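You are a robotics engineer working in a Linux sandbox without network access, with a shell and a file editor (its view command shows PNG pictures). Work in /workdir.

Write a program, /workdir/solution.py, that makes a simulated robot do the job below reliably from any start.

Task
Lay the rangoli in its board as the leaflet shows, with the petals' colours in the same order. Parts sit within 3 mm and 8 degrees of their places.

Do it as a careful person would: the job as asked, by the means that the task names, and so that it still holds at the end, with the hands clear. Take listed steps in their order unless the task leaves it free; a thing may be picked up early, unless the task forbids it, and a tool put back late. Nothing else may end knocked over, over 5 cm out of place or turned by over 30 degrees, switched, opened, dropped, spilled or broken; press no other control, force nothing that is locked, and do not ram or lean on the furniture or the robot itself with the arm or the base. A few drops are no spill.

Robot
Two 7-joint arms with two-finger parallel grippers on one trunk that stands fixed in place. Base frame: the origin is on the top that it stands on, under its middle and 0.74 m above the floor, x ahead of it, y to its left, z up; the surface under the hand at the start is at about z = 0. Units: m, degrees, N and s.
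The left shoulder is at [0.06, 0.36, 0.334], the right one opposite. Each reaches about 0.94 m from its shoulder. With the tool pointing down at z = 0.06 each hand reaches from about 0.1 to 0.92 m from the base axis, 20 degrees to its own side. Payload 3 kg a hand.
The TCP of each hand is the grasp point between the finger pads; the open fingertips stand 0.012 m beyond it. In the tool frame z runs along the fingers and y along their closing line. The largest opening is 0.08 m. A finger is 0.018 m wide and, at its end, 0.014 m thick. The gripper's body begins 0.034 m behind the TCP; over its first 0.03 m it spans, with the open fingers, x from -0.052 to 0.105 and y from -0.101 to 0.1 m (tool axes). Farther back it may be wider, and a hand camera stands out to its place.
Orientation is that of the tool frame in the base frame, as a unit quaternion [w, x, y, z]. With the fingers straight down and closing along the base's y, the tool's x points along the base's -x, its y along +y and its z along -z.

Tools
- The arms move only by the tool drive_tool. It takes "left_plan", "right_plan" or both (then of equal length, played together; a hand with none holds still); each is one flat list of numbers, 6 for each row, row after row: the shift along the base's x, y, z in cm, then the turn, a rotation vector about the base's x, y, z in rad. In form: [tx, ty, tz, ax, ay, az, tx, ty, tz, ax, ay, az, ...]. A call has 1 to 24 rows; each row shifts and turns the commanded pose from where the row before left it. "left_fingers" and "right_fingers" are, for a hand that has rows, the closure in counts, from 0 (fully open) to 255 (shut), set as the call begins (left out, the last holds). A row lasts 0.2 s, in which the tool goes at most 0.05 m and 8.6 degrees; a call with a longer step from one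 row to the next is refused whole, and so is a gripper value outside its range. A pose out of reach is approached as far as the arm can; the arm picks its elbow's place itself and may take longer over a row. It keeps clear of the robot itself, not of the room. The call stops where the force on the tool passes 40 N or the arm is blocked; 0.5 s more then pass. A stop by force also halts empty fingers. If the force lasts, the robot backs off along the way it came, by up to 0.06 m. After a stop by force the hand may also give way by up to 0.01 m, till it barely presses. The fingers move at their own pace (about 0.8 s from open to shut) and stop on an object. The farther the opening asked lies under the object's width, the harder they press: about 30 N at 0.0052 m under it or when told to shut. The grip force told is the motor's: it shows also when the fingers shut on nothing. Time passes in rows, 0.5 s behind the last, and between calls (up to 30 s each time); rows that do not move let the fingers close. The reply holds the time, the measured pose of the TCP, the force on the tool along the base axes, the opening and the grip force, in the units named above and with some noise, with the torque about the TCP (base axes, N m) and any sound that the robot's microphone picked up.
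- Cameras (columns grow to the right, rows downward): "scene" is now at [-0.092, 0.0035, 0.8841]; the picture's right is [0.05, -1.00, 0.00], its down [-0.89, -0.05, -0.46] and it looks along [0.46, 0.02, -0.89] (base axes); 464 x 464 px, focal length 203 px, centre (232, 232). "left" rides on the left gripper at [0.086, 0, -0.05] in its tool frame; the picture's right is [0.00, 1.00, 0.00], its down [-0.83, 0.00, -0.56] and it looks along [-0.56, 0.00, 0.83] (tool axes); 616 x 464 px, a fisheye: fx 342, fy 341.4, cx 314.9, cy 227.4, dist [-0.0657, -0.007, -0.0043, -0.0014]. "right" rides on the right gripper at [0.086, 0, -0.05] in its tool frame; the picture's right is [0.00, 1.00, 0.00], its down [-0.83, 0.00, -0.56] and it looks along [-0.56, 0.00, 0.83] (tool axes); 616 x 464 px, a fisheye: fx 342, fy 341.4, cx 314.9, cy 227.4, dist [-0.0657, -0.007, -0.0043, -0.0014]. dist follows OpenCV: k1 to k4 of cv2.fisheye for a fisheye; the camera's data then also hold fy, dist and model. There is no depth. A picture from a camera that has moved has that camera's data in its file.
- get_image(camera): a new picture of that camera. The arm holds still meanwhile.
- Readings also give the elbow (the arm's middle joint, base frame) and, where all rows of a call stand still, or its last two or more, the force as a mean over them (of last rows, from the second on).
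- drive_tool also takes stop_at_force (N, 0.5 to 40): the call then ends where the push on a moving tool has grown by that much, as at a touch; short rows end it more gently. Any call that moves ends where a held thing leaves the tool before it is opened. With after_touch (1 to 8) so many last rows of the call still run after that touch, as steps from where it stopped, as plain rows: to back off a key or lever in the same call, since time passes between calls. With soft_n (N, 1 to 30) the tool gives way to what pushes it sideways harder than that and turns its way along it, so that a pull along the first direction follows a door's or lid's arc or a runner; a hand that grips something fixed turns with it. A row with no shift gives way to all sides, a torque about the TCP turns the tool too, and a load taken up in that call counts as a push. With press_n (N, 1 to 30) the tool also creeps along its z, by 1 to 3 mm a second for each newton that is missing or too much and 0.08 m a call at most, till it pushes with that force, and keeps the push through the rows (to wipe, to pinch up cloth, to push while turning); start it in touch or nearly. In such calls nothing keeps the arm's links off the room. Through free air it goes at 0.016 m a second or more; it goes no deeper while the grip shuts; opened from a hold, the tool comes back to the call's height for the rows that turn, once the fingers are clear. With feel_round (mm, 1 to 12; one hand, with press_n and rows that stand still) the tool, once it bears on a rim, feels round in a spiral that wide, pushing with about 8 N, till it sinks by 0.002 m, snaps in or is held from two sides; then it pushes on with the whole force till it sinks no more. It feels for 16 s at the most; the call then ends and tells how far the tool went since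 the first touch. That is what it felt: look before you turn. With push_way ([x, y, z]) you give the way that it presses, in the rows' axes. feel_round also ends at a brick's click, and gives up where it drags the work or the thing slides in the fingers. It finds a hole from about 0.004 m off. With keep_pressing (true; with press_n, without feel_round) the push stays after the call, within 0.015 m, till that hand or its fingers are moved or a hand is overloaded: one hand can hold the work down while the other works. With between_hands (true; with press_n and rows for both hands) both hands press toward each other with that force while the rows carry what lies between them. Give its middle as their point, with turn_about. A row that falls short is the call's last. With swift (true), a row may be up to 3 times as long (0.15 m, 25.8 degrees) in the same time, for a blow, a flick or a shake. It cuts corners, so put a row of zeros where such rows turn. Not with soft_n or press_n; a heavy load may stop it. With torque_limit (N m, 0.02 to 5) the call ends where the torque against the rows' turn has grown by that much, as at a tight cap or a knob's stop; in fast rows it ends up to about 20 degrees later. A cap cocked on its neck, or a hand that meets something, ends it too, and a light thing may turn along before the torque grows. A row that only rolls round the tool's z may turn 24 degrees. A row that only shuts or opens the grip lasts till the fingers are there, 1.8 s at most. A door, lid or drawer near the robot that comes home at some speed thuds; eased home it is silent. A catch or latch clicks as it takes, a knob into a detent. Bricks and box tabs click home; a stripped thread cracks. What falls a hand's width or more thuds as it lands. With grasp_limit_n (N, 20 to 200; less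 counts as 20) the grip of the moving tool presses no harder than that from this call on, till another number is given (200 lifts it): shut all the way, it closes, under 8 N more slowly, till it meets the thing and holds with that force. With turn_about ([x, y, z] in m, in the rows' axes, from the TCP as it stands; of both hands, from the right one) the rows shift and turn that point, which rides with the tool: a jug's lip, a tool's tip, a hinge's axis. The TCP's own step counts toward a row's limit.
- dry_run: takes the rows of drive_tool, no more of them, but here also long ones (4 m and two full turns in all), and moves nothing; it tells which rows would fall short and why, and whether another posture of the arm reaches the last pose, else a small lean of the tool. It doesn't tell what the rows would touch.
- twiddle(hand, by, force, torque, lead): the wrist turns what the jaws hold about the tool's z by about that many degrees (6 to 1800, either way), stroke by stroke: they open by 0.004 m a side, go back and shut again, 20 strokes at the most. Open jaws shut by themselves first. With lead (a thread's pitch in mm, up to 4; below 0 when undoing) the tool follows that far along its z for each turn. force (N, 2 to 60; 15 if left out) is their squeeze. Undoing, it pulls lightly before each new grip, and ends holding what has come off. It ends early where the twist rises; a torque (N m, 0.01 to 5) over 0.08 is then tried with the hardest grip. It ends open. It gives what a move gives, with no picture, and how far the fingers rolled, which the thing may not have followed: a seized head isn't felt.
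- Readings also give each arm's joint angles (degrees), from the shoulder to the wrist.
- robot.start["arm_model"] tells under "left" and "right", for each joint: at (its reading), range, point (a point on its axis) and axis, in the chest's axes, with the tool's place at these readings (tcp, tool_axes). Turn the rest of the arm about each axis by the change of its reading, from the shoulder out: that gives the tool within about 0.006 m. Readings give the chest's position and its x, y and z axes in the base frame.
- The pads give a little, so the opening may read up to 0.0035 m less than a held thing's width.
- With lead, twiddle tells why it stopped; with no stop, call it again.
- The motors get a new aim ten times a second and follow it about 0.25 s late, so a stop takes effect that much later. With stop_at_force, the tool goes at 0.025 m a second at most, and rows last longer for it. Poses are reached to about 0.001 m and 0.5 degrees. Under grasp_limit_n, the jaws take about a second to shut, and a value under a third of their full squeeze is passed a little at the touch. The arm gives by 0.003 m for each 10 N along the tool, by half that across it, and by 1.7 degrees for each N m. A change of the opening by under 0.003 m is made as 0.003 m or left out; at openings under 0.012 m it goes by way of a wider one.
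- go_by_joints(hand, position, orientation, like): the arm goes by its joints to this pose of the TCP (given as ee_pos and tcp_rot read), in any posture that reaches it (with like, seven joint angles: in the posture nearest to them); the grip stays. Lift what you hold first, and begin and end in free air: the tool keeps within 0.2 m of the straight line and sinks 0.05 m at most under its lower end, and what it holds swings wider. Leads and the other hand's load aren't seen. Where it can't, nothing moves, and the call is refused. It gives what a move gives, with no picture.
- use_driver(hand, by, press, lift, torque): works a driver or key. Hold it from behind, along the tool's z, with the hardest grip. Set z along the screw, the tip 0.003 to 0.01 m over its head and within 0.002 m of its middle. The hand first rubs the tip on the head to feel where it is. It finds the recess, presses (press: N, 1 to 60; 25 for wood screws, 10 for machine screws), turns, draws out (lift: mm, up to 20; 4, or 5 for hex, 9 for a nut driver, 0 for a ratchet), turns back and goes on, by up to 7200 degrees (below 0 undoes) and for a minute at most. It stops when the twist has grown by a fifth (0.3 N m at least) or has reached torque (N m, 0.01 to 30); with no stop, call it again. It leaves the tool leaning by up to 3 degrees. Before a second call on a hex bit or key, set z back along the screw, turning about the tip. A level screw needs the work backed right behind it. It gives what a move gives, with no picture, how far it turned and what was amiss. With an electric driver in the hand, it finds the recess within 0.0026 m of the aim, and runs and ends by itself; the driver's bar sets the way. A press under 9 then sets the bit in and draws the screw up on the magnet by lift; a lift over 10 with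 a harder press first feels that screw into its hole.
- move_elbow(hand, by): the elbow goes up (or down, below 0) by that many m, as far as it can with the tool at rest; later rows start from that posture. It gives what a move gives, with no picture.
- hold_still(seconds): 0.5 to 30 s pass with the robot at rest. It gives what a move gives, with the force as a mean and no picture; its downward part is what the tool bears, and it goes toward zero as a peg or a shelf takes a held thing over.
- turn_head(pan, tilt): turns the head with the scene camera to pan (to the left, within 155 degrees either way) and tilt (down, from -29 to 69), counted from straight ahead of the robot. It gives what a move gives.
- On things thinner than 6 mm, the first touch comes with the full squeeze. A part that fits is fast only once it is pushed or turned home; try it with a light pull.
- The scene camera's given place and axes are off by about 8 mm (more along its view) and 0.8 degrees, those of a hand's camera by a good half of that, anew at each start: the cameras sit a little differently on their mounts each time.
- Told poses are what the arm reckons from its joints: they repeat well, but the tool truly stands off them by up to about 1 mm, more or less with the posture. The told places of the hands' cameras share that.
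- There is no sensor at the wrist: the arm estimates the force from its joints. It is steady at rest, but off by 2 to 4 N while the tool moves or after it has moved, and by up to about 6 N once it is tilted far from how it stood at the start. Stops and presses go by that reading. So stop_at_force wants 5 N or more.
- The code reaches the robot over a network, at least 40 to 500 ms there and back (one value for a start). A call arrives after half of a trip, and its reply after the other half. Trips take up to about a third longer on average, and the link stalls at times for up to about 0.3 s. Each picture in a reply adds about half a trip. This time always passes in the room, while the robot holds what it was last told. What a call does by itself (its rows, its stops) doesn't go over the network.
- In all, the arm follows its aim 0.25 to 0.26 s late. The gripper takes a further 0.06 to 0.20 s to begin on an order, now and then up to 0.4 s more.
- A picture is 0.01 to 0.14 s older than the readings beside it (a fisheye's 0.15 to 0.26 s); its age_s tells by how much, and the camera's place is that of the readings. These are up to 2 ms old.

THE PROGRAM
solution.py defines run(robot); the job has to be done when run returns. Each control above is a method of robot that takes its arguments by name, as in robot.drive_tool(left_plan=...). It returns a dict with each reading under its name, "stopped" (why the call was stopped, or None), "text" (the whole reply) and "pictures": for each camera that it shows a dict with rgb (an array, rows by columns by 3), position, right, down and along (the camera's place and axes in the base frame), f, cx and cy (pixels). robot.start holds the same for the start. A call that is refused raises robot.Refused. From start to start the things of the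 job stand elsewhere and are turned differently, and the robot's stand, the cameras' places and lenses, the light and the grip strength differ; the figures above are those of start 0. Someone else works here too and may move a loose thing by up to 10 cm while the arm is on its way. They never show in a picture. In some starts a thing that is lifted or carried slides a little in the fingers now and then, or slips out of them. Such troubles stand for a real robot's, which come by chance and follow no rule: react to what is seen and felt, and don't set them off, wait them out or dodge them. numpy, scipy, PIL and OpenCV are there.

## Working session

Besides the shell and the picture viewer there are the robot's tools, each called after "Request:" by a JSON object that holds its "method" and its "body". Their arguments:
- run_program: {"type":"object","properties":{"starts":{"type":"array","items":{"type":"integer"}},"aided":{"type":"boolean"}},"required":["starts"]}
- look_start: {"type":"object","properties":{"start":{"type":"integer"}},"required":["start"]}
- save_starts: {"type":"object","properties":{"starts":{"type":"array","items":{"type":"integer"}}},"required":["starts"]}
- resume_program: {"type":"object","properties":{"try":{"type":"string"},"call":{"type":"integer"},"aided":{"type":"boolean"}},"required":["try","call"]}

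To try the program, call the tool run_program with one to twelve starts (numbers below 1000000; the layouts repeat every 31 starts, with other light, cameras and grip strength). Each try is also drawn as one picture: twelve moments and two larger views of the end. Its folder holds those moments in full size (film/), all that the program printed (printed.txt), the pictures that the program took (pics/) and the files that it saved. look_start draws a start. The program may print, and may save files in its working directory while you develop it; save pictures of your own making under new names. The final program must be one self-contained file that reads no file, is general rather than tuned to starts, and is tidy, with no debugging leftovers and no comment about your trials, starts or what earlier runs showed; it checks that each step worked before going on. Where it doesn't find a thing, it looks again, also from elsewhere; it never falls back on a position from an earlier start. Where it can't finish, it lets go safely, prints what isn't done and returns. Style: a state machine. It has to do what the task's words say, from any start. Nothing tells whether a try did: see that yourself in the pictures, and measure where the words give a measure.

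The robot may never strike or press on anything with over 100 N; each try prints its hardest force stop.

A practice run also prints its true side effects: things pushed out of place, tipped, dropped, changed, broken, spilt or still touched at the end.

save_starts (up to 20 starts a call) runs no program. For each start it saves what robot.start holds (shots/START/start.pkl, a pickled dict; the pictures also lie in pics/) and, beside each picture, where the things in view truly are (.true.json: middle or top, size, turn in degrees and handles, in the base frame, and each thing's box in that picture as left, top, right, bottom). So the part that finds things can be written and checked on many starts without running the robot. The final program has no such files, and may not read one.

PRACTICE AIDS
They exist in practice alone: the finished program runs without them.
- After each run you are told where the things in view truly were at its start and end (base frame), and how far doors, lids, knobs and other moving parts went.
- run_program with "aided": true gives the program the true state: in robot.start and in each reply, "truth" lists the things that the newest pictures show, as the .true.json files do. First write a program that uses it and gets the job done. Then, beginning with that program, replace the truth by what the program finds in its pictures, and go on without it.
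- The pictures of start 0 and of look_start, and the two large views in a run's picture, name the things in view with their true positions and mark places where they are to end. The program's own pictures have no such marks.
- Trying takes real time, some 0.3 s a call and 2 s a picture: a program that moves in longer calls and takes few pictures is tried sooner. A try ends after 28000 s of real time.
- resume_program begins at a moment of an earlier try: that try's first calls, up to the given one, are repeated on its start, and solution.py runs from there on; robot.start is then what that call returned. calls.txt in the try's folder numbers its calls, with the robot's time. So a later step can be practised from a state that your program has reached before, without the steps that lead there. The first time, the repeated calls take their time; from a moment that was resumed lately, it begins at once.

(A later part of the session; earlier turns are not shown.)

```bash
cd /workdir && cat src/c_things.py src/e_planner.py
```

```text
# ---------------------------------------------------------------- the things

BOARD_RADIUS, BOARD_TOP, RIM_TOP = 0.152, 0.017, 0.023
BOARD_DOTS = np.array([(radius * np.cos(angle), radius * np.sin(angle), 0.0187)
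                       for sector in np.radians(np.arange(0, 360, 60))
                       for radius, angle in [(0.102, sector), (0.140, sector)]
                       + [(0.144, sector + 0.1 * step) for step in (-3, -2, -1, 1, 2, 3)]])
DISH_FLOOR, DISH_DOTS = 0.014, circle(0.02315, 0.0205, 12)
LEAFLET_WIDTH, LEAFLET_DEPTH, LEAFLET_HEIGHT, LEAFLET_SLANT = 0.42, 0.193, 0.265, 28.0
MUG_RADIUS, MUG_WITH_HANDLE, MUG_HEIGHT = 0.043, 0.075, 0.081
WORKPLACE_HALF_WIDTH, CLUTTER_HEIGHT = 0.8, 0.22        # farther aside of the board, other people's things may stand
PAGE = pose(pitch=LEAFLET_SLANT - 90)       # in the leaflet's frame; x runs up the page, y to its left


@dataclass(frozen=True, eq=False)
class Shape:
    """A kind of part. Its frame lies in the middle of its underside, x towards a petal's tip."""
    name: str
    length: float
    width: float
    height: float
    waist: float        # where along x it is widest
    bare: float         # so much of its foot has to stand out of the fingers to go into its place
    posts: tuple        # upright cylinders that make it up: x, radius, top
    ring: float = 0.0   # distance of its pockets from the board's middle

    @property
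    def round(self):
        return not self.ring


LARGE = Shape("large petal", 0.067, 0.038, 0.020, -0.011, 0.0075,
              ((-0.014, 0.0195, 0.022), (0.004, 0.0165, 0.022), (0.024, 0.009, 0.022)), 0.1055)
SMALL = Shape("small petal", 0.042, 0.024, 0.020, -0.007, 0.0075,
              ((-0.009, 0.0123, 0.022), (0.003, 0.0103, 0.022), (0.015, 0.006, 0.022)), 0.0595)
DISH = Shape("lamp dish", 0.052, 0.052, 0.020, 0.0, 0.0075, ((0.0, 0.026, 0.022),))
LIGHT = Shape("tea light", 0.036, 0.036, 0.017, 0.0, 0.0092, ((0.0, 0.0185, 0.018), (0.0, 0.006, 0.035)))
LAYING_ORDER = (DISH, LIGHT, SMALL, LARGE)


@dataclass(eq=False)
class Part:
    shape: Shape
    colour: str
    frame: np.ndarray
    seen_from: float = 1.0      # distance of the camera that placed it

    def __str__(self):
        return f"{self.colour} {self.shape.name}"

    def posts(self):
        x, radius, top = np.array(self.shape.posts).T
        centres = carry(self.frame, np.stack([x, 0 * x, top], -1))
        return np.column_stack([centres[:, :2], radius, centres[:, 2]])

    def balls(self):
        """Its lower half as balls in its own frame."""
        return np.array([(x, 0, radius, radius) for x, radius, _ in self.shape.posts])


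@dataclass(eq=False)
class Slot:
    shape: Shape
    colour: str
    on_board: np.ndarray

    def __str__(self):
        where = "in the middle" if self.shape.round else f"at {yaw_of(self.on_board):.0f} degrees"
        return f"{self.colour} {self.shape.name} {where}"

    def takes(self, part):
        return (part.shape, part.colour) == (self.shape, self.colour)

    def holds(self, part, board):
        """Whether the part lies in this slot, and all the way down."""
        off = np.linalg.inv(board @ self.on_board) @ part.frame
        x, y, z = (off @ pose(z=0.01))[:3, 3] - [0, 0, 0.01]
        return (self.takes(part) and np.hypot(x, y) < 0.0026 and z < 0.002 and lean_of(off) < 4.5
                and (self.shape.round or abs(yaw_of(off)) < 7))


class World:
    """What is known to stand on the table, and how far balls keep clear of it."""

    def __init__(self):
        self.board = None
        self.leaflet = None         # middle of its front foot; x runs to its back
        self.parts = []
        self.mug = None
        self.unknown_below = LEAFLET_HEIGHT + 0.02

    def foot_height(self, place, shape):
        """How high a part's underside lies if it stands at this place."""
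        from_middle = np.linalg.norm(place[:2] - self.board[:2, 3])
        if from_middle > BOARD_RADIUS:
            return 0.0
        return BOARD_TOP + DISH_FLOOR * (shape is LIGHT and from_middle < DISH.width / 2)

    def to_leaflet(self, points):
        x, y, z = np.moveaxis((points - self.leaflet[:3, 3]) @ self.leaflet[:3, :3], -1, 0)
        face = np.max([x * PAGE[0, 2] + z * PAGE[2, 2], x - LEAFLET_DEPTH, z - LEAFLET_HEIGHT], 0)
        edge = np.abs(y) - LEAFLET_WIDTH / 2
        return np.where((face > 0) & (edge > 0), np.hypot(face, edge), np.maximum(face, edge))

    def to_tall(self, points):
        distance = to_posts(points, [] if self.mug is None else [(*self.mug[:2], MUG_WITH_HANDLE, MUG_HEIGHT)])
        if self.board is not None:
            aside = np.abs(points[..., 1] - self.board[1, 3])
            distance = np.minimum(distance, np.maximum(WORKPLACE_HALF_WIDTH - aside, points[..., 2] - CLUTTER_HEIGHT))
        return distance if self.leaflet is None else np.minimum(distance, self.to_leaflet(points))

    def to_low(self, points, without=()):
        posts = [post for part in self.parts if part not in without for post in part.posts()]
        if self.board is not None:
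            posts.append((*self.board[:2, 3], BOARD_RADIUS, RIM_TOP))
        return np.minimum(to_posts(points, posts), points[..., 2] - self.unknown_below)

    def hand_gap(self, tool, balls, without=()):
        """Clearance of the hand at tool poses; below 0 it is too near to something."""
        centres, radius = carry(tool, balls[:, :3]), balls[:, 3]
        columns = np.hypot(centres[..., 0] - SHOULDER["left"][0], np.abs(centres[..., 1]) - SHOULDER["left"][1])
        pole = np.hypot(centres[..., 0], centres[..., 1]) - 0.038
        kept_out = np.minimum(np.minimum(columns - COLUMN_KEEP_OUT, pole), to_trunk(centres) - 0.004)
        margin = np.where(radius > 0.015, 0.003, 0.001)
        gap = np.min([self.to_low(centres, without) - margin, self.to_tall(centres) - 0.008, kept_out], 0)
        return (gap - radius).min(-1)

    def arm_gap(self, hand, joints, other_joints):
        """Clearance of an arm's links from the things, the trunk, each other and the other arm."""
        centres = body_centres(hand, joints)
        first, second = FOLDING_PAIRS
        folded = (np.linalg.norm(centres[..., first, :] - centres[..., second, :], axis=-1)
                  - BALL_RADIUS[first] - BALL_RADIUS[second]).min(-1)
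        outer, radius = centres[..., BALL_LINK >= 2, :], BALL_RADIUS[BALL_LINK >= 2]
        other = body_centres(OTHER[hand], other_joints)
        to_other = (np.linalg.norm(outer[..., None, :] - other, axis=-1) - BALL_RADIUS).min(-1) - 0.03
        things = np.minimum(self.to_tall(outer) - 0.02, outer[..., 2] - self.unknown_below - 0.07)
        things = np.where(BALL_LINK[BALL_LINK >= 2] < 6, things, np.inf)
        return np.minimum(folded - 0.005, (np.min([things, to_other, to_trunk(outer)], 0) - radius).min(-1))


# ---------------------------------------------------------------- planning

CARRY_HEIGHT = 0.10         # of the tool, over the table and over the board
LOOK_ABOVE = 0.05           # the last look at a part is taken this far above its grip
TRAVEL_GAP = 0.012          # kept on top of the margins while the arm goes by its joints
PARKED = np.array([28.0, -22.0, -82.0, 112.0, -22.0, 70.0, -45.0])


@dataclass(eq=False)
class Grip:
    on_part: np.ndarray     # the tool in the part's frame
    width: float
    cost: float


@dataclass(eq=False)
class Reach:
    """A tool pose at the table, with the postures that stand above it and can go down to it."""
    grip: Grip
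    tool: np.ndarray
    top: np.ndarray
    opening: float
    joints: np.ndarray
    costs: np.ndarray


@dataclass(eq=False)
class Errand:
    """A part, the hand and grip that take it, and where it goes: a slot or a free spot."""
    part: Part
    hand: str
    pick: Reach
    pick_joints: np.ndarray
    goal: np.ndarray
    slot: Slot
    cost: float


def grip_at(shape, x, yaw, tilt, bare, width, cost):
    drop = FINGERTIP * np.cos(np.radians(tilt)) + FINGER_HALF_WIDTH * abs(np.sin(np.radians(tilt)))
    place = pose(x=x, z=bare + drop * (1 - 0.004 * abs(tilt) * (shape is not LIGHT)))
    return Grip(place @ pose(yaw=yaw, pitch=tilt) @ DOWNWARD, width, cost + abs(tilt) / 9)


def laying_grips(shape):
    """Groups of grips that serve to lay a part; a round part may change its grip within a group."""
    if shape.round:
        return [[grip_at(shape, 0, yaw, tilt, shape.bare, shape.width, 0) for yaw in range(0, 360, 15)]
                for tilt in ((0,) if shape is LIGHT else (0, 15, -15))]
    return [[grip_at(shape, shape.waist + 0.002, yaw, tilt, shape.bare, shape.width, 0)]
            for tilt in (0, 15, -15) for yaw in (0, 180)]


def shifting_grips(shape):
    """Groups of grips that serve to move a part out of a tight place."""
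    groups = []
    for tilt in (0, -15, 15, -28, 30, 45):
        for offset in (0, -0.005, 0.005):
            cost = abs(offset) * 200
            if shape.round:
                grips = [grip_at(shape, 0, yaw, tilt, 0.005, shape.width, cost) for yaw in range(0, 360, 10)]
                for grip in grips:
                    grip.on_part[:2, 3] += offset * np.array([grip.on_part[1, 1], -grip.on_part[0, 1]])
                groups.append(grips)
                continue
            for flip in (0, 180):
                groups += [[grip_at(shape, shape.waist + offset, flip + skew, tilt, 0.005, shape.width + 0.002,
                                    cost + abs(skew) / 10)] for skew in (0, -12, 12, -24, 24)]
                if not offset:
                    groups += [[grip_at(shape, 0, flip + 90 + skew, tilt, 0.005, shape.length, 2.5 + abs(skew) / 5)]
                               for skew in (0, -10, 10)]
    return sorted(groups, key=lambda group: group[0].cost)


class Planner:
    def __init__(self, world, joints_of):
        self.world = world
        self.joints_of = joints_of
        self.failed = []            # hand, tool pose and posture that the robot could not take
        self.random = np.random.default_rng(0)

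    def free_postures(self, hand, tool, other_joints=PARKED):
        joints = postures(hand, tool)
        failed = [failed_joints for failed_hand, failed_tool, failed_joints in self.failed if failed_hand == hand
                  and apart(failed_tool, tool) < 0.02 and np.abs(failed_tool - tool)[:3, :3].max() < 0.3]
        for failed_joints in failed:
            joints = joints[joint_distance(joints, failed_joints) > 0.4 * len(failed) ** 2]
        joints = joints[np.argsort(awkwardness(joints))[:60]]
        return joints[self.world.arm_gap(hand, joints, other_joints) > 0]

    def reach(self, hand, grip, tool, above, plays, without):
        """How the hand gets down to a tool pose, with the first finger play that has room; or None."""
        if np.linalg.norm(tool[:2, 3] - SHOULDER[hand][:2]) > 0.93:
            return None
        column = np.array([tool, raised(tool, 0.012), raised(tool, above - 0.02)])
        for play in plays:
            opening = min(grip.width + 2 * play, FULL_OPENING)
            gap = self.world.hand_gap(column, hand_balls(opening), without).min()
            if gap >= 0:
                break
        else:
            return None
        low = self.free_postures(hand, tool)
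        if not len(low):
            return None
        aside = np.vstack([np.zeros(3), circle(TRAVEL_GAP + 0.001, 0, 12)])
        tops = pose(*aside.T) @ raised(tool, above)
        top = tops[np.minimum(self.world.hand_gap(tops, hand_balls(opening), without), TRAVEL_GAP).argmax()]
        high = self.free_postures(hand, top)
        if not len(high):
            return None
        step = joint_distance(high[:, None], low[None])
        costs = awkwardness(high) + (awkwardness(low) + 4 * step + 1e3 * (step > 0.3)).min(1)
        best = np.argsort(costs)[:8]
        best = best[costs[best] < 1e3]
        tight = 150 * (plays[0] - play)
        return Reach(grip, tool, top, opening, high[best], costs[best] / 2 + tight) if len(best) else None

    def pick_reach(self, hand, part, grip, without=()):
        return self.reach(hand, grip, part.frame @ grip.on_part, LOOK_ABOVE, (0.009, 0.006, 0.004, 0.0025),
                          (part, *without))

    def place_reach(self, hand, part, grip, goal):
        tool = goal @ grip.on_part
        beneath = [other for other in self.world.parts if other.shape is DISH and apart(other.frame, goal) < 0.01]
        return self.reach(hand, grip, tool, max(CARRY_HEIGHT - tool[2, 3], 0.06), (0.004, 0.002), (part, *beneath))

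    def hover(self, errand, held):
        """The best posture above an errand's goal from which the held part can be set down, and its reach."""
        best, best_cost = (None, None), np.inf
        for turn in range(0, 360, 15) if errand.part.shape.round else (0,):
            grip = Grip(pose(yaw=turn) @ held.on_part, held.width, 0)
            reach = self.place_reach(errand.hand, errand.part, grip, errand.goal)
            if reach:
                costs = reach.costs + joint_distance(reach.joints, self.joints_of(errand.hand))
                if costs.min() < best_cost:
                    best, best_cost = (reach.joints[costs.argmin()], reach), costs.min()
        return best

    def errands(self, part, hand, groups, goals):
        """For each group of grips and each goal (pose, slot), the cheapest errand if there is one."""
        for group in groups:
            picks = [reach for grip in group if (reach := self.pick_reach(hand, part, grip))]
            if not picks:
                continue
            for goal, slot in goals:
                best = None
                for place in filter(None, (self.place_reach(hand, part, grip, goal) for grip in group)):
                    for pick in picks:
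                        costs = (pick.costs + 0.3 * joint_distance(pick.joints, self.joints_of(hand))
                                 + (place.costs + joint_distance(pick.joints[:, None], place.joints[None])).min(1))
                        if best is None or costs.min() + pick.grip.cost < best.cost:
                            best = Errand(part, hand, pick, pick.joints[costs.argmin()], goal, slot,
                                          costs.min() + pick.grip.cost)
                if best:
                    yield best

    def laying(self, part, slots, working_hand):
        """The best errand that takes the part straight to one of the slots, or None."""
        goals = [(self.world.board @ slot.on_board, slot) for slot in slots if slot.takes(part)]
        best = None
        for group in laying_grips(part.shape):
            for hand in HANDS:
                change = 0.8 * (hand != working_hand)
                if best is None or best.cost > group[0].cost + change:
                    for errand in self.errands(part, hand, [group], goals):
                        errand.cost += change
                        if best is None or errand.cost < best.cost:
                            best = errand
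        return best

    def shifting(self, part, slots, spots):
        """An errand that takes the part to a free spot from which it can be laid, or None."""
        verdicts = {}

        def can_be_laid(goal):
            key = goal.round(3).tobytes()
            if key not in verdicts:
                frame, part.frame = part.frame, goal
                verdicts[key] = not slots or self.laying(part, slots, None) is not None
                part.frame = frame
            return verdicts[key]

        layers = [hand for hand in HANDS if any(
            self.place_reach(hand, part, grip, self.world.board @ slot.on_board)
            for slot in slots if slot.takes(part) for group in laying_grips(part.shape) for grip in group)]
        if slots and not layers:
            return None
        options = []
        for group in shifting_grips(part.shape):
            if options and min(errand.cost for errand in options) < group[0].cost + 3:
                break
            for hand in HANDS:
                if not any(self.pick_reach(hand, part, grip) for grip in group):
                    continue
                for spot in self.spots_for(part, spots, hand, layers or [hand]):
                    turns = (0,) if part.shape.round else (0, 45, -45, 90, -90)
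                    goals = [(pose(*spot, yaw=yaw_of(part.frame) + turn), None) for turn in turns]
                    errands = sorted(self.errands(part, hand, [group], goals), key=lambda errand: errand.cost)
                    errand = next((errand for errand in errands if can_be_laid(errand.goal)), None)
                    if errand:
                        options.append(errand)
                        break
        return min(options, key=lambda errand: errand.cost, default=None)

    def spots_for(self, part, spots, hand, next_hands):
        """A few bare spots with room for the fingers, near the part and at an easy distance from the arms."""
        points = np.column_stack([spots, np.full(len(spots), 0.012)])
        posts = [post for other in self.world.parts if other is not part for post in other.posts()]
        posts.append((*self.world.board[:2, 3], BOARD_RADIUS - 0.005, 1))
        room = np.minimum(to_posts(points, posts), self.world.to_tall(points) - 0.06)
        to_arm = {name: np.linalg.norm(spots - SHOULDER[name][:2], axis=1) for name in HANDS}
        strain = {name: 4 * np.clip(np.abs(to_arm[name] - 0.52) - 0.17, 0, None) for name in HANDS}
        cost = (np.linalg.norm(spots - part.frame[:2, 3], axis=1) + 8 * np.clip(0.075 - room, 0, None)
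                + strain[hand] + 2 * np.min([strain[name] for name in next_hands], 0)
                + 6 * np.clip(0.27 - np.minimum(*to_arm.values()), 0, None))
        usable = (room > part.shape.length / 2 + 0.018) & (to_trunk(points) > 0.14)
        chosen = []
        for spot in spots[usable][np.argsort(cost[usable])]:
            if len(chosen) < 5 and all(np.linalg.norm(spot - other) > 0.08 for other in chosen):
                chosen.append(spot)
        return chosen

    def viewpoint(self, hand, target, distance, yaws, tilts):
        """The best posture whose camera has the target in the clear middle of its picture, or None."""
        best, best_cost = None, np.inf
        for rank, tilt in enumerate(tilts):
            for yaw in yaws:
                tool = pose(*target, yaw=yaw, pitch=tilt) @ DOWNWARD @ pose(*-(CAMERA_ON_TOOL + distance * SIGHT_LINE))
                if self.world.hand_gap(tool, hand_balls(FULL_OPENING)) > 0.02:
                    joints = self.free_postures(hand, tool)
                    costs = awkwardness(joints) + joint_distance(joints, self.joints_of(hand)) + 0.4 * rank
                    if len(joints) and costs.min() < best_cost:
                        best, best_cost = joints[costs.argmin()], costs.min()
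        return best

    def lookouts(self, hand, height):
        """Easy postures all round an arm's column from which its camera looks down."""
        found = []
        for azimuth, radius in grid(np.arange(-110, 111, 22), (0.3, 0.42, 0.56)):
            for yaw, tilt in ((180, 25), (180, 0), (0, 0), (90, 10), (-90, 10)):
                tool = (pose(*SHOULDER[hand][:2], yaw=azimuth) @ pose(x=radius, z=height, yaw=yaw, pitch=tilt)
                        @ DOWNWARD @ pose(*-CAMERA_ON_TOOL))
                if tool[0, 3] > -0.05 and abs(tool[1, 3]) < 0.8 and self.world.hand_gap(tool, hand_balls(FULL_OPENING)) > 0.02:
                    found += [joints for joints in self.free_postures(hand, tool)[:1] if awkwardness(joints) < 1.2]
        return found

    def route(self, hand, goal, opening, load=None):
        """Postures from the present one to the goal, with free straight ways in joint space between them.

        load: balls of a held part in the tool frame. It is carried low and level where that can be done.
        """
        start, other = self.joints_of(hand), self.joints_of(OTHER[hand])
        balls = hand_balls(opening) if load is None else np.vstack([hand_balls(opening), load])
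        ends = tool_pose(hand, np.array([start, goal]))

        def slack(joints):
            return np.stack([self.world.arm_gap(hand, joints, other),
                             self.world.hand_gap(tool_pose(hand, joints), balls) - TRAVEL_GAP], -1)

        allowed = np.minimum(slack(np.array([start, goal])).min(0) - 0.001, 0)

        def free(joints):
            return (slack(joints) >= allowed).all(-1)

        def way(first, second):
            return np.linspace(first, second, int(np.abs(second - first).max() / 2) + 3)

        direct = way(start, goal)
        if free(direct).all() and (load is None or tool_pose(hand, direct)[:, 2, 3].max() < ends[:, 2, 3].max() + 0.04):
            return [goal]
        for spread in (0, 18, 40):
            nodes = self.waypoints(hand, start, goal, spread)
            nodes = np.vstack([start, goal, nodes[free(nodes)]])
            lengths = joint_distance(nodes[:, None], nodes[None])
            costs = lengths + 0.1
            if load is not None:
                tool = tool_pose(hand, nodes)
                burden = 8 * np.clip(tool[:, 2, 3] - CARRY_HEIGHT, 0, None) + 3 * (1 + tool[:, 2, 2])
                costs += lengths * (burden[:, None] + burden[None] + lengths)
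            path = self.shortest_path(nodes, costs, lambda i, j: (slack(way(nodes[i], nodes[j])) - allowed).min(-1))
            if path:
                return list(nodes[path[1:]])
        return None

    @staticmethod
    def shortest_path(nodes, costs, slack_along):
        """From node 0 to node 1. Ways are tried only when they lie on the best path that is left."""
        checked, spans = set(), nodes[None] - nodes[:, None]
        for _ in range(200):
            before = dijkstra(costs, indices=1, return_predecessors=True)[1]
            if before[0] < 0:
                break
            path = [0]
            while path[-1] != 1:
                path.append(before[path[-1]])
            for i, j in zip(path, path[1:]):
                slack = np.zeros(1) if (i, j) in checked else slack_along(i, j)
                if slack.min() < 0:
                    blocked = (nodes[i] + spans[i, j] * slack.argmin() / (len(slack) - 1) - nodes)[:, None]
                    share = np.clip((blocked * spans).sum(-1) / ((spans ** 2).sum(-1) + 1e-9), 0, 1)
                    costs[joint_distance(share[..., None] * spans, blocked) < -0.7 * slack.min()] = 0
                    costs[i, j] = costs[j, i] = 0
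                    break
                checked.add((i, j))
            else:
                return path
        return None

    def waypoints(self, hand, start, goal, spread):
        """Postures near the straight way between two others: swung round the column, raised, or scattered."""
        column = SHOULDER[hand][:2]
        ends = tool_pose(hand, np.array([start, goal]))[:, :3, 3]
        offsets = ends[:, :2] - column
        polar = np.column_stack([np.linalg.norm(offsets, axis=1), np.arctan2(offsets[:, 1], offsets[:, 0]), ends[:, 2]])
        nodes = []
        for share in np.linspace(0, 1, 7):
            between = start + share * (goal - start)
            tool = tool_pose(hand, between)
            radius, azimuth, height = polar[0] + share * (polar[1] - polar[0])
            for out, up in grid((0, -0.1, 0.05, 0.15), (0, 0.04, 0.12, 0.28)):
                tool[:3, 3] = *(column + (radius + out) * np.array([np.cos(azimuth), np.sin(azimuth)])), height + up
                joints = postures(hand, tool)
                if len(joints):
                    nodes.append(joints[joint_distance(joints, between).argmin()])
        if spread:
            nodes += list(np.linspace(start, goal, 250) + self.random.normal(0, spread, (250, 7)))
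        return np.clip(np.reshape(nodes, (-1, 7)), JOINT_LOW, JOINT_HIGH)
```

```bash
cd /workdir && cat src/h_arms.py src/i_job.py
```

```text
# ---------------------------------------------------------------- driving the robot

ROW_TIME, MOST_ROWS = 0.2, 24
TOUCH_FORCE = 8.0


class Arms:
    """The robot's controls in terms of poses, with its last readings."""

    def __init__(self, robot):
        self.robot, self.reading = robot, robot.start
        self.aim = {hand: self.tool(hand) for hand in HANDS}

    def joints(self, hand):
        return np.array(self.reading[f"{hand}_joint angles"], float)

    def tool(self, hand):
        w, x, y, z = self.reading[f"{hand}_tcp_rot"]
        return join(np.array(self.reading[f"{hand}_ee_pos"], float), Rotation.from_quat([x, y, z, w]).as_matrix())

    def width(self, hand):
        return self.reading[f"{hand}_width"]

    def rows(self, hand, legs):
        """Rows that lead from the present aim through the legs, each a pose and a speed."""
        rows, last = [], self.aim[hand]
        for target, speed in legs:
            shift = target[:3, 3] - last[:3, 3]
            turn = Rotation.from_matrix(target[:3, :3] @ last[:3, :3].T).as_rotvec()
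            count = int(max(np.linalg.norm(shift) / (speed * ROW_TIME), np.degrees(np.linalg.norm(turn)) / 7)) + 1
            rows += [np.r_[shift * 100, turn] / count] * count
            last = target
        return np.array(rows)

    def in_reach(self, hand, *targets):
        rows = self.rows(hand, [(target, 0.2) for target in targets])[:MOST_ROWS]
        return "fall short" not in self.robot.dry_run(**{f"{hand}_plan": rows.ravel().tolist()})["text"]

    def drive(self, hand, *legs, feeling=False, opening=None):
        """Moves along straight legs. Returns whether the hand went all the way."""
        rows, extras = self.rows(hand, legs), {}
        if feeling:
            extras["stop_at_force"] = TOUCH_FORCE
        if opening is not None:
            extras[f"{hand}_fingers"] = round(255 * (1 - min(opening / FULL_OPENING, 1)))
        for first in range(0, len(rows), MOST_ROWS):
            plan = rows[first:first + MOST_ROWS].ravel().tolist()
            self.reading = self.robot.drive_tool(**{f"{hand}_plan": plan}, **extras)
            if self.reading["stopped"]:
                break
        arrived = not self.reading["stopped"] and np.linalg.norm((self.tool(hand) - legs[-1][0])[:3, 3]) < 0.004
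        self.aim[hand] = legs[-1][0] if arrived else self.tool(hand)
        return arrived

    def fingers(self, hand, opening):
        self.drive(hand, (self.aim[hand], 1), opening=opening)

    def wait(self, seconds):
        self.reading = self.robot.hold_still(seconds=seconds)

    def swing(self, hand, goal, splits=3):
        """Goes straight through joint space, in pieces short enough for the controller to take them so."""
        way = np.linspace(self.joints(hand), goal, 13)
        places = tool_pose(hand, way)[:, :3, 3]
        sinks = places[:, 2].min() < places[[0, -1], 2].min() - 0.006
        bulges = np.linalg.norm(places - np.linspace(places[0], places[-1], 13), axis=1).max() > 0.13
        middle = way[places[:, 2].argmin() if sinks else 6]
        if (sinks or bulges) and splits:
            return self.swing(hand, middle, splits - 1) and self.swing(hand, goal, splits - 1)
        target = tool_pose(hand, goal)
        x, y, z, w = Rotation.from_matrix(target[:3, :3]).as_quat().tolist()
        try:
            self.reading = self.robot.go_by_joints(hand=hand, position=target[:3, 3].tolist(),
                                                   orientation=[w, x, y, z], like=goal.tolist())
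        except self.robot.Refused:
            long = splits and np.abs(goal - way[0]).max() > 25
            return bool(long) and self.swing(hand, middle, splits - 1) and self.swing(hand, goal, splits - 1)
        arrived = not self.reading["stopped"] and np.linalg.norm((self.tool(hand) - target)[:3, 3]) < 0.006
        self.aim[hand] = target if arrived else self.tool(hand)
        return arrived

    def view(self, camera):
        """A picture taken after the arm has come to rest."""
        time.sleep(0.35)
        picture = self.robot.get_image(camera=camera)["pictures"][camera]
        return View(picture, camera, self.tool(camera), self.width(camera)) if camera in HANDS else View(picture)




# ---------------------------------------------------------------- the job

MOST_SETBACKS, MOST_SURVEYS = 40, 5
ANY_SIDE, THREE_SIDES = range(0, 360, 30), (range(0, 120, 30), range(120, 240, 30), range(240, 360, 30))


class GiveUp(Exception):
    pass


class Job:
    """The state machine. Each state is a method that returns the next one.

    stand_back -> find_board -> calibrate -> read_leaflet -> survey -> choose, and then for each part
    approach -> grasp -> bring -> align -> lower -> release -> check -> choose; at the end inspect -> finish.
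    A step that has not worked leads back to choose, if need be by way of dropped, put_back or search.
    """

    def __init__(self, robot):
        self.arms, self.world = Arms(robot), World()
        self.planner = Planner(self.world, self.arms.joints)
        self.cameras = {hand: (np.eye(4), 1) for hand in HANDS}
        self.hand = "right"                 # the one at work; the other is parked
        self.slots = []
        self.spots = self.bare = None       # places round the board, and which of them have been seen bare
        self.errand = None
        self.held = None                    # the grip on the errand's part, while it is in the fingers
        self.looks = None                   # its pose in the tool frame, as it showed when that grip was known
        self.target = None                  # the tool pose that sets it down
        self.caught = False                 # whether it has caught on something on the way down
        self.doubt = None                   # a place that wants another look
        self.setbacks = self.surveys = 0

    def run(self):
        state = self.stand_back
        while state:
            try:
                state = state()
            except (GiveUp, self.arms.robot.Refused) as trouble:
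                print(f"Giving up: {trouble}")
                state = None if state == self.finish else self.finish

    def setback(self, what, then):
        print(what)
        self.setbacks += 1
        if self.setbacks > MOST_SETBACKS:
            raise GiveUp("too many setbacks")
        return then

    # ------------------------------------------------------------ moving and looking

    def rise(self, hand, height):
        """Takes a hand straight up, if it is lower than that."""
        aim = self.arms.aim[hand]
        if aim[2, 3] < height - 0.002:
            self.arms.drive(hand, (raised(aim, height - aim[2, 3]), 0.12))

    def travel(self, hand, goal, load=None):
        """Brings an arm into a posture, after parking the other. Returns whether it got there."""
        if hand != self.hand:
            if not self.travel(self.hand, PARKED):
                return False
            self.hand = hand
        for lift in (0, 0.05):
            self.rise(hand, self.arms.aim[hand][2, 3] + lift)
            route = self.planner.route(hand, goal, self.arms.width(hand), load)
            if route and all(self.arms.swing(hand, joints) for joints in route):
                return True
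            if self.held and self.arms.reading["stopped"]:
                break
        return False

    def visit(self, target, distance, yaws=ANY_SIDE, tilts=(25, 10, -5), hands=HANDS):
        """Brings the camera of the nearest hand that can to where it looks at a target."""
        for hand in sorted(hands, key=lambda hand: np.linalg.norm(target - SHOULDER[hand]) - 0.2 * (hand == self.hand)):
            joints = self.planner.viewpoint(hand, target, distance, yaws, tilts)
            if joints is not None and self.travel(hand, joints):
                return True
        return False

    def picture(self):
        return self.arms.view(self.hand).correct(*self.cameras[self.hand])

    def follow_board(self, view):
        """The board as this picture shows it, or None. If it has been moved, so have the parts on it."""
        world = self.world
        board = measure_board(view, world.board)
        if board is None:
            board = locate_board(view, world.board, 0.12)
        if board is not None and np.abs(carry(board, BOARD_DOTS) - carry(world.board, BOARD_DOTS))[:, :2].max() > 0.004:
            print("The board has been moved")
            for part in world.parts:
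                if apart(part.frame, world.board) < BOARD_RADIUS:
                    part.frame = levelled(board) @ np.linalg.inv(world.board) @ part.frame
            world.board = levelled(board)
        return board

    def observe(self, view=None):
        """Brings the world up to date with a picture. Returns the parts that it shows."""
        view, world = view or self.picture(), self.world
        if apart(view.tool, world.board) < BOARD_RADIUS:
            board = self.follow_board(view)
            if board is not None:
                view.frame = world.board @ np.linalg.inv(board) @ view.frame
        mug = spot_mug(view, world)
        if mug is not None:
            world.mug = mug
        self.bare |= looks_bare(view, world, self.spots)
        before = list(world.parts)
        seen = take_in(view, world, dict.fromkeys((slot.shape, slot.colour) for slot in self.slots))
        for part in before:
            if part not in world.parts and any(slot.takes(part) for slot in self.lacking()):
                self.doubt = part.frame
        return seen

    def unconfirmed(self, slots):
        """Looks at the board, from here and then from other sides. Returns the slots that no picture shows filled."""
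        world = self.world
        for yaws in (None, *THREE_SIDES):
            if slots and (yaws is None or self.visit(world.board[:3, 3], 0.2, yaws)):
                for part in world.parts:
                    if any(slot.takes(part) and apart(part.frame, world.board @ slot.on_board) < 0.01 for slot in slots):
                        part.seen_from = np.inf
                for part in self.observe():
                    for slot in [slot for slot in slots if slot.holds(part, world.board)]:
                        part.frame, part.seen_from = world.board @ slot.on_board, 0
                        slots = [other for other in slots if other is not slot]
        return slots

    def measure_grip(self):
        """Notes how the part that the fingers have just closed on sits in them. Returns whether it shows there.

        The jaws centre it and turn it a little, which the picture tells. Its depth in the picture is
        less sure than where it was seen to stand.
        """
        view, part = self.picture(), self.errand.part
        self.looks = fit_held(view, part, np.linalg.inv(view.tool) @ part.frame)
        if self.looks is not None:
            frame, across = view.tool @ self.looks, view.tool[:3, 1]
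            if apart(frame, part.frame) < 0.0035:
                place = part.frame[:3, 3] + across * (across @ (frame - part.frame)[:3, 3])
                frame = join(place, spin(2, yaw_of(frame) - yaw_of(part.frame)) @ part.frame[:3, :3])
            self.held = Grip(np.linalg.inv(frame) @ view.tool, self.errand.pick.grip.width, 0)
        return self.looks is not None

    def is_empty(self):
        """Whether the part has left the fingers."""
        if self.arms.reading["stopped"]:
            self.arms.wait(0.5)
        return self.arms.width(self.hand) < 0.012

    # ------------------------------------------------------------ what is left to do

    def open_slots(self):
        return [slot for slot in self.slots if not any(slot.holds(part, self.world.board) for part in self.world.parts)]

    def loose_parts(self):
        return [part for part in self.world.parts if not any(slot.holds(part, self.world.board) for slot in self.slots)]

    def lacking(self):
        """The slots of whose kind too few parts are known."""
        return [slot for slot in self.slots if sum(map(slot.takes, self.world.parts)) < sum(map(slot.takes, self.slots))]

    # ------------------------------------------------------------ states: getting to know the table

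    def stand_back(self):
        for hand in HANDS:
            self.rise(hand, 0.36)
        for hand in HANDS:
            self.hand = hand
            if not self.travel(hand, PARKED):
                raise GiveUp(f"the {hand} arm cannot get out of the way")
        return self.find_board

    def overviews(self):
        """Pictures of the whole table: from the head, then from high above with the hands."""
        yield self.arms.view("scene")
        for pan in (0, 35, -35):
            self.arms.robot.turn_head(pan=pan, tilt=62)
            yield self.arms.view("scene")
        for x, y in grid((0.3, 0.5), (0.2, -0.2)):
            if self.visit(np.array([x, y, 0]), 0.55):
                yield self.picture()

    def find_board(self):
        world = self.world
        for view in self.overviews():
            if world.board is None:
                world.board = spot_board(view, pose(x=0.4), 0.45)
            if world.leaflet is None:
                world.leaflet = spot_leaflet(view, pose(x=0.55), (0.2, 0.5, 0, 24))
            if world.board is not None and world.leaflet is not None:
                world.unknown_below = MUG_HEIGHT + 0.01
                spots = spread_of((0.38, 0.38, 0), (0.02, 0.02, 1))
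                self.spots = spots[np.linalg.norm(spots, axis=1) < 0.38] + world.board[:3, 3]
                self.bare = np.zeros(len(self.spots), bool)
                return self.calibrate
        raise GiveUp("the board or the leaflet is not to be seen")

    def calibrate(self):
        """Looks at the board from several sides with each hand, to learn where its camera truly sits."""
        world = self.world
        for hand in HANDS:
            views = []
            heading = np.degrees(np.arctan2(*(world.board[:3, 3] - SHOULDER[hand])[1::-1]))
            for distance, turn in ((0.3, 180), (0.25, 90), (0.22, -20), (0.3, 45), (0.25, 135), (0.3, -60), (0.35, 90)):
                yaws = heading + MIRROR[hand] * turn + np.array([0, 30, -30])
                if len(views) < 3 and self.visit(world.board[:3, 3], distance, yaws, hands=[hand]):
                    view = self.picture()
                    board = locate_board(view, world.board, 0.12)
                    if board is not None:
                        views = [(other, seen) for other, seen in views if apart(seen, board) < 0.03] + [(view, board)]
                        world.board = levelled(board)
            if len(views) < 2:
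                return self.setback(f"The {hand} hand has had no good look at the board", self.calibrate)
            mount, world.board = calibrate(views, world.board)
            self.cameras[hand] = mount, colour_gains(views)
        return self.read_leaflet

    def read_leaflet(self):
        world = self.world
        for distance, turn in ((0.22, 0), (0.26, 25), (0.26, -25), (0.32, 0), (0.18, 0)):
            target = carry(world.leaflet @ PAGE, PANELS[-1:, :3] * [1, 1, 0])[0]
            if self.visit(target, distance, yaw_of(world.leaflet) + turn + np.array([0, 25, -25]), (-20, -5)):
                view = self.picture()
                leaflet = spot_leaflet(view, world.leaflet, (0.1, 0.1, 0, 8))
                if leaflet is not None:
                    world.leaflet, self.slots = leaflet, read_design(view, leaflet) or []
                if self.slots:
                    world.board = world.board @ pose(yaw=-60 * round((yaw_of(world.board) + 30 - yaw_of(leaflet)) / 60))
                    print("The leaflet's petals, anticlockwise:", ", ".join(slot.colour for slot in self.slots[2:]))
                    return self.survey
        raise GiveUp("the leaflet cannot be read")

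    def survey(self):
        """Looks over the table from above, each time from where most of it is still unseen."""
        world, arms = self.world, self.arms
        self.surveys += 1
        if self.surveys > MOST_SURVEYS:
            raise GiveUp("a part is missing or out of reach")
        cells = grid(np.arange(0.03, 0.72, 0.025), np.arange(-0.85, 0.86, 0.025), [0.01])
        cells = cells[(np.linalg.norm(cells - world.board[:3, 3], axis=1) < 0.66)
                      & (to_trunk(cells) > 0.015) & (world.to_leaflet(cells) > 0.015)]
        unseen, height = np.ones(len(cells), bool), 0.36 - 0.03 * self.surveys
        for part in self.loose_parts():
            part.seen_from = np.inf
        for hand, share in ((self.hand, cells[:, 1] * MIRROR[self.hand] < 0), (OTHER[self.hand], True)):
            lookouts = np.reshape(self.planner.lookouts(hand, height), (-1, 7))
            nearest_first = lookouts[np.argsort(joint_distance(lookouts, arms.joints(hand)))]
            if not any(self.travel(hand, joints) for joints in nearest_first[:3]):
                continue
            view = self.picture()
            mount = np.linalg.inv(view.tool) @ view.frame
            covers = np.array([overlooks(view, world, cells, tool_pose(hand, joints) @ mount) for joints in lookouts])
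            while True:
                if view:
                    self.observe(view)
                    unseen &= ~overlooks(view, world, cells, view.frame)
                gains = (covers & unseen & share).sum(1)
                best = (gains / (1 + 0.3 * joint_distance(lookouts, arms.joints(hand)))).argmax()
                if gains[best] < 4:
                    break
                covers[best] = False
                view = self.travel(hand, lookouts[best]) and self.picture()
        world.unknown_below = 0
        print("To be laid:", ", ".join(map(str, self.loose_parts())))
        return self.choose

    def search(self):
        """Looks round a doubtful place; from further sides as long as a part is lacking."""
        target = levelled(self.doubt, 0.01)[:3, 3]
        for yaws, distance in zip((ANY_SIDE, *THREE_SIDES), (0.25, 0.3, 0.2, 0.3)):
            if self.visit(target, distance, yaws):
                self.observe()
                if not self.lacking():
                    break
        self.doubt = None
        return self.choose

    # ------------------------------------------------------------ states: laying one part

    def choose(self):
        """Picks the next errand. Stray parts on the board go first, then the parts in the leaflet's order."""
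        world, planner = self.world, self.planner
        open_slots, loose = self.open_slots(), self.loose_parts()
        if self.doubt is not None:
            return self.search
        if not open_slots:
            return self.inspect
        due = [slot for slot in open_slots if slot.shape is open_slots[0].shape]
        strays = [part for part in loose if apart(part.frame, world.board) < BOARD_RADIUS + 0.005]
        parts = sorted(strays, key=lambda part: part.frame[2, 3])[-1:] or [
            part for part in loose if any(slot.takes(part) for slot in due)]
        neighbours = [other for other in loose if other not in parts
                      and any(apart(other.frame, part.frame) < 0.09 for part in parts)]
        spots = self.spots[self.bare, :2]
        for errands in ((planner.laying(part, due, self.hand) for part in parts if len(strays) < 2),
                        (planner.shifting(part, open_slots, spots) for part in parts),
                        (planner.shifting(part, open_slots, spots) for part in neighbours)):
            self.errand = min(filter(None, errands), key=lambda errand: errand.cost, default=None)
            if self.errand:
                return self.approach
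        return self.survey

    def approach(self):
        """Goes to above the part and makes sure from close by that it lies as expected."""
        errand, part = self.errand, self.errand.part
        if not self.travel(errand.hand, errand.pick_joints):
            self.planner.failed.append((errand.hand, errand.pick.top, errand.pick_joints))
            return self.setback(f"The hand cannot get to the {part}", self.choose)
        expected, part.seen_from = part.frame, np.inf
        if part not in self.observe():
            self.world.parts = [other for other in self.world.parts if other is not part]
            self.planner.failed.append((errand.hand, errand.pick.top, errand.pick_joints))
            self.doubt = expected if self.lacking() else None
            return self.setback(f"The {part} is not where it was", self.choose)
        errand.pick = self.planner.pick_reach(errand.hand, part, errand.pick.grip)
        if errand.pick is None or apart(part.frame, expected) > 0.012:
            return self.setback(f"The {part} has to be taken in another way", self.choose)
        return self.grasp

    def grasp(self):
        arms, hand, part, pick = self.arms, self.hand, self.errand.part, self.errand.pick
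        top = arms.aim[hand]
        if not arms.in_reach(hand, pick.tool):
            self.planner.failed.append((hand, pick.tool, arms.joints(hand)))
            return self.setback(f"The hand cannot get down to the {part}", self.choose)
        arms.drive(hand, (raised(pick.tool, 0.03), 0.025), (raised(pick.tool, 0.016), 0.025), (pick.tool, 0.015),
                   feeling=True, opening=pick.opening)
        if arms.tool(hand)[2, 3] < pick.tool[2, 3] + 0.003:
            arms.fingers(hand, 0)
            if -0.007 < arms.width(hand) - pick.grip.width < 0.005 and self.measure_grip():
                self.caught = False
                self.world.parts.remove(part)
                arms.drive(hand, (raised(arms.aim[hand], 0.03), 0.1), (top, 0.12))
                return self.bring
            arms.fingers(hand, pick.opening)
        arms.drive(hand, (raised(arms.aim[hand], 0.03), 0.1), (top, 0.12))
        self.planner.failed.append((hand, pick.tool, arms.joints(hand)))
        self.doubt = part.frame
        return self.setback(f"The fingers have not got hold of the {part}", self.choose)

    def bring(self):
        """Carries the part to above its goal."""
        errand = self.errand
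        load = errand.part.balls()
        load[:, :3] = carry(np.linalg.inv(self.held.on_part), load[:, :3])
        for _ in range(4):
            if self.is_empty():
                return self.dropped
            joints, reach = self.planner.hover(errand, self.held)
            if reach is None:
                break
            if self.travel(self.hand, joints, load):
                self.held = reach.grip
                return self.align
            if not self.is_empty():
                self.planner.failed.append((self.hand, reach.top, joints))
        return self.setback(f"There is no way to bring the {errand.part} to its place", self.put_back)

    def align(self):
        """Measures the held part and its slot in one picture, and so where the tool has to go."""
        errand, part, world = self.errand, self.errand.part, self.world
        view = self.picture()
        looks = fit_held(view, part, self.looks)
        if looks is None:
            self.arms.wait(0.5)
        elif slide_of(view, part.shape, self.looks, looks) > 0.0006:
            self.held, self.looks = Grip(self.held.on_part @ self.looks @ np.linalg.inv(looks), self.held.width, 0), looks
        if self.is_empty():
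            return self.dropped
        goal = errand.goal
        if errand.slot:
            board = self.follow_board(view)
            if looks is None or board is None:
                self.doubt = world.board
                return self.setback(f"The {part} and its place are not both to be seen", self.put_back)
            goal, errand.goal = board @ errand.slot.on_board, world.board @ errand.slot.on_board
            dish = part.shape is LIGHT and fit_part(view, DISH, "red", (board @ pose(z=BOARD_TOP))[None], LYING)
            if dish:
                goal = dish.frame @ pose(z=DISH_FLOOR)
        if part.shape.round:
            goal = goal @ pose(yaw=yaw_of(view.tool @ np.linalg.inv(self.held.on_part)) - yaw_of(goal))
        self.target = goal @ self.held.on_part
        if apart(self.target, view.tool) > 0.035:
            return self.setback("The place has moved", self.bring)
        if not self.arms.in_reach(self.hand, raised(self.target, 0.04), self.target):
            self.planner.failed.append((self.hand, self.target, self.arms.joints(self.hand)))
            return self.setback(f"The hand cannot get down with the {part}", self.bring)
        return self.lower

    def lower(self):
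        """Feels its way down with the part. If that catches on a rim, it is lifted and measured once more."""
        arms, hand, target = self.arms, self.hand, self.target
        top = arms.aim[hand]
        if arms.drive(hand, (raised(target, 0.045), 0.1), (raised(target, 0.025), 0.1)):
            arms.drive(hand, (raised(target, 0.012), 0.025), (raised(target, 0.007), 0.02), (target, 0.006), feeling=True)
        short = arms.tool(hand)[2, 3] - target[2, 3]
        if self.is_empty():
            return self.dropped
        if short < 0.0018 or (self.caught and short < 0.022):
            return self.release
        self.caught = True
        arms.drive(hand, (raised(arms.aim[hand], 0.03), 0.08), (top, 0.12))
        return self.setback(f"The {self.errand.part} has caught on something", self.align)

    def release(self):
        arms, hand, part = self.arms, self.hand, self.errand.part
        part.frame, part.seen_from = self.target @ np.linalg.inv(self.held.on_part), np.inf
        arms.fingers(hand, arms.width(hand) + 0.008)
        self.held = None
        self.world.parts.append(part)
        self.rise(hand, max(CARRY_HEIGHT, arms.aim[hand][2, 3] + 0.06))
        return self.check

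    def check(self):
        part, slot = self.errand.part, self.errand.slot
        if slot is None:
            if part not in self.observe():
                self.doubt = part.frame
            return self.setback(f"The {part} has been set aside for a better grip", self.choose)
        if self.unconfirmed([slot]):
            return self.setback(f"The {slot} is not seen to lie right", self.choose)
        print(f"Laid: the {slot}")
        return self.choose

    def put_back(self):
        """Gives up the errand's goal: the part goes back to where it was taken from."""
        errand = self.errand
        if errand.goal is errand.part.frame:
            raise GiveUp(f"the {errand.part} cannot be put back")
        errand.goal, errand.slot = errand.part.frame, None
        return self.bring

    def dropped(self):
        self.held, self.doubt = None, self.arms.tool(self.hand)
        self.rise(self.hand, CARRY_HEIGHT)
        self.arms.fingers(self.hand, FULL_OPENING)
        return self.setback(f"The {self.errand.part} has slipped out of the fingers", self.choose)

    # ------------------------------------------------------------ states: the end

    def inspect(self):
        """A last look at all the parts but the dish, which the tea light hides."""
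        self.visit(self.world.board[:3, 3], 0.2)
        for slot in self.unconfirmed(self.slots[1:]):
            print(f"The {slot} is not seen to lie right")
        return self.setback("The rangoli has to be mended", self.choose) if self.open_slots() else self.finish

    def finish(self):
        arms, hand = self.arms, self.hand
        if self.held:
            arms.drive(hand, (raised(arms.aim[hand], 0.015 - arms.aim[hand][2, 3]), 0.025), feeling=True)
            arms.fingers(hand, arms.width(hand) + 0.008)
            self.held = None
        self.rise(hand, CARRY_HEIGHT)
        self.travel(hand, PARKED)
        undone = ", ".join(map(str, self.open_slots())) if self.slots else "all of the rangoli"
        print(f"Not laid: {undone}" if undone else "The rangoli is laid")


def run(robot):
    Job(robot).run()
```

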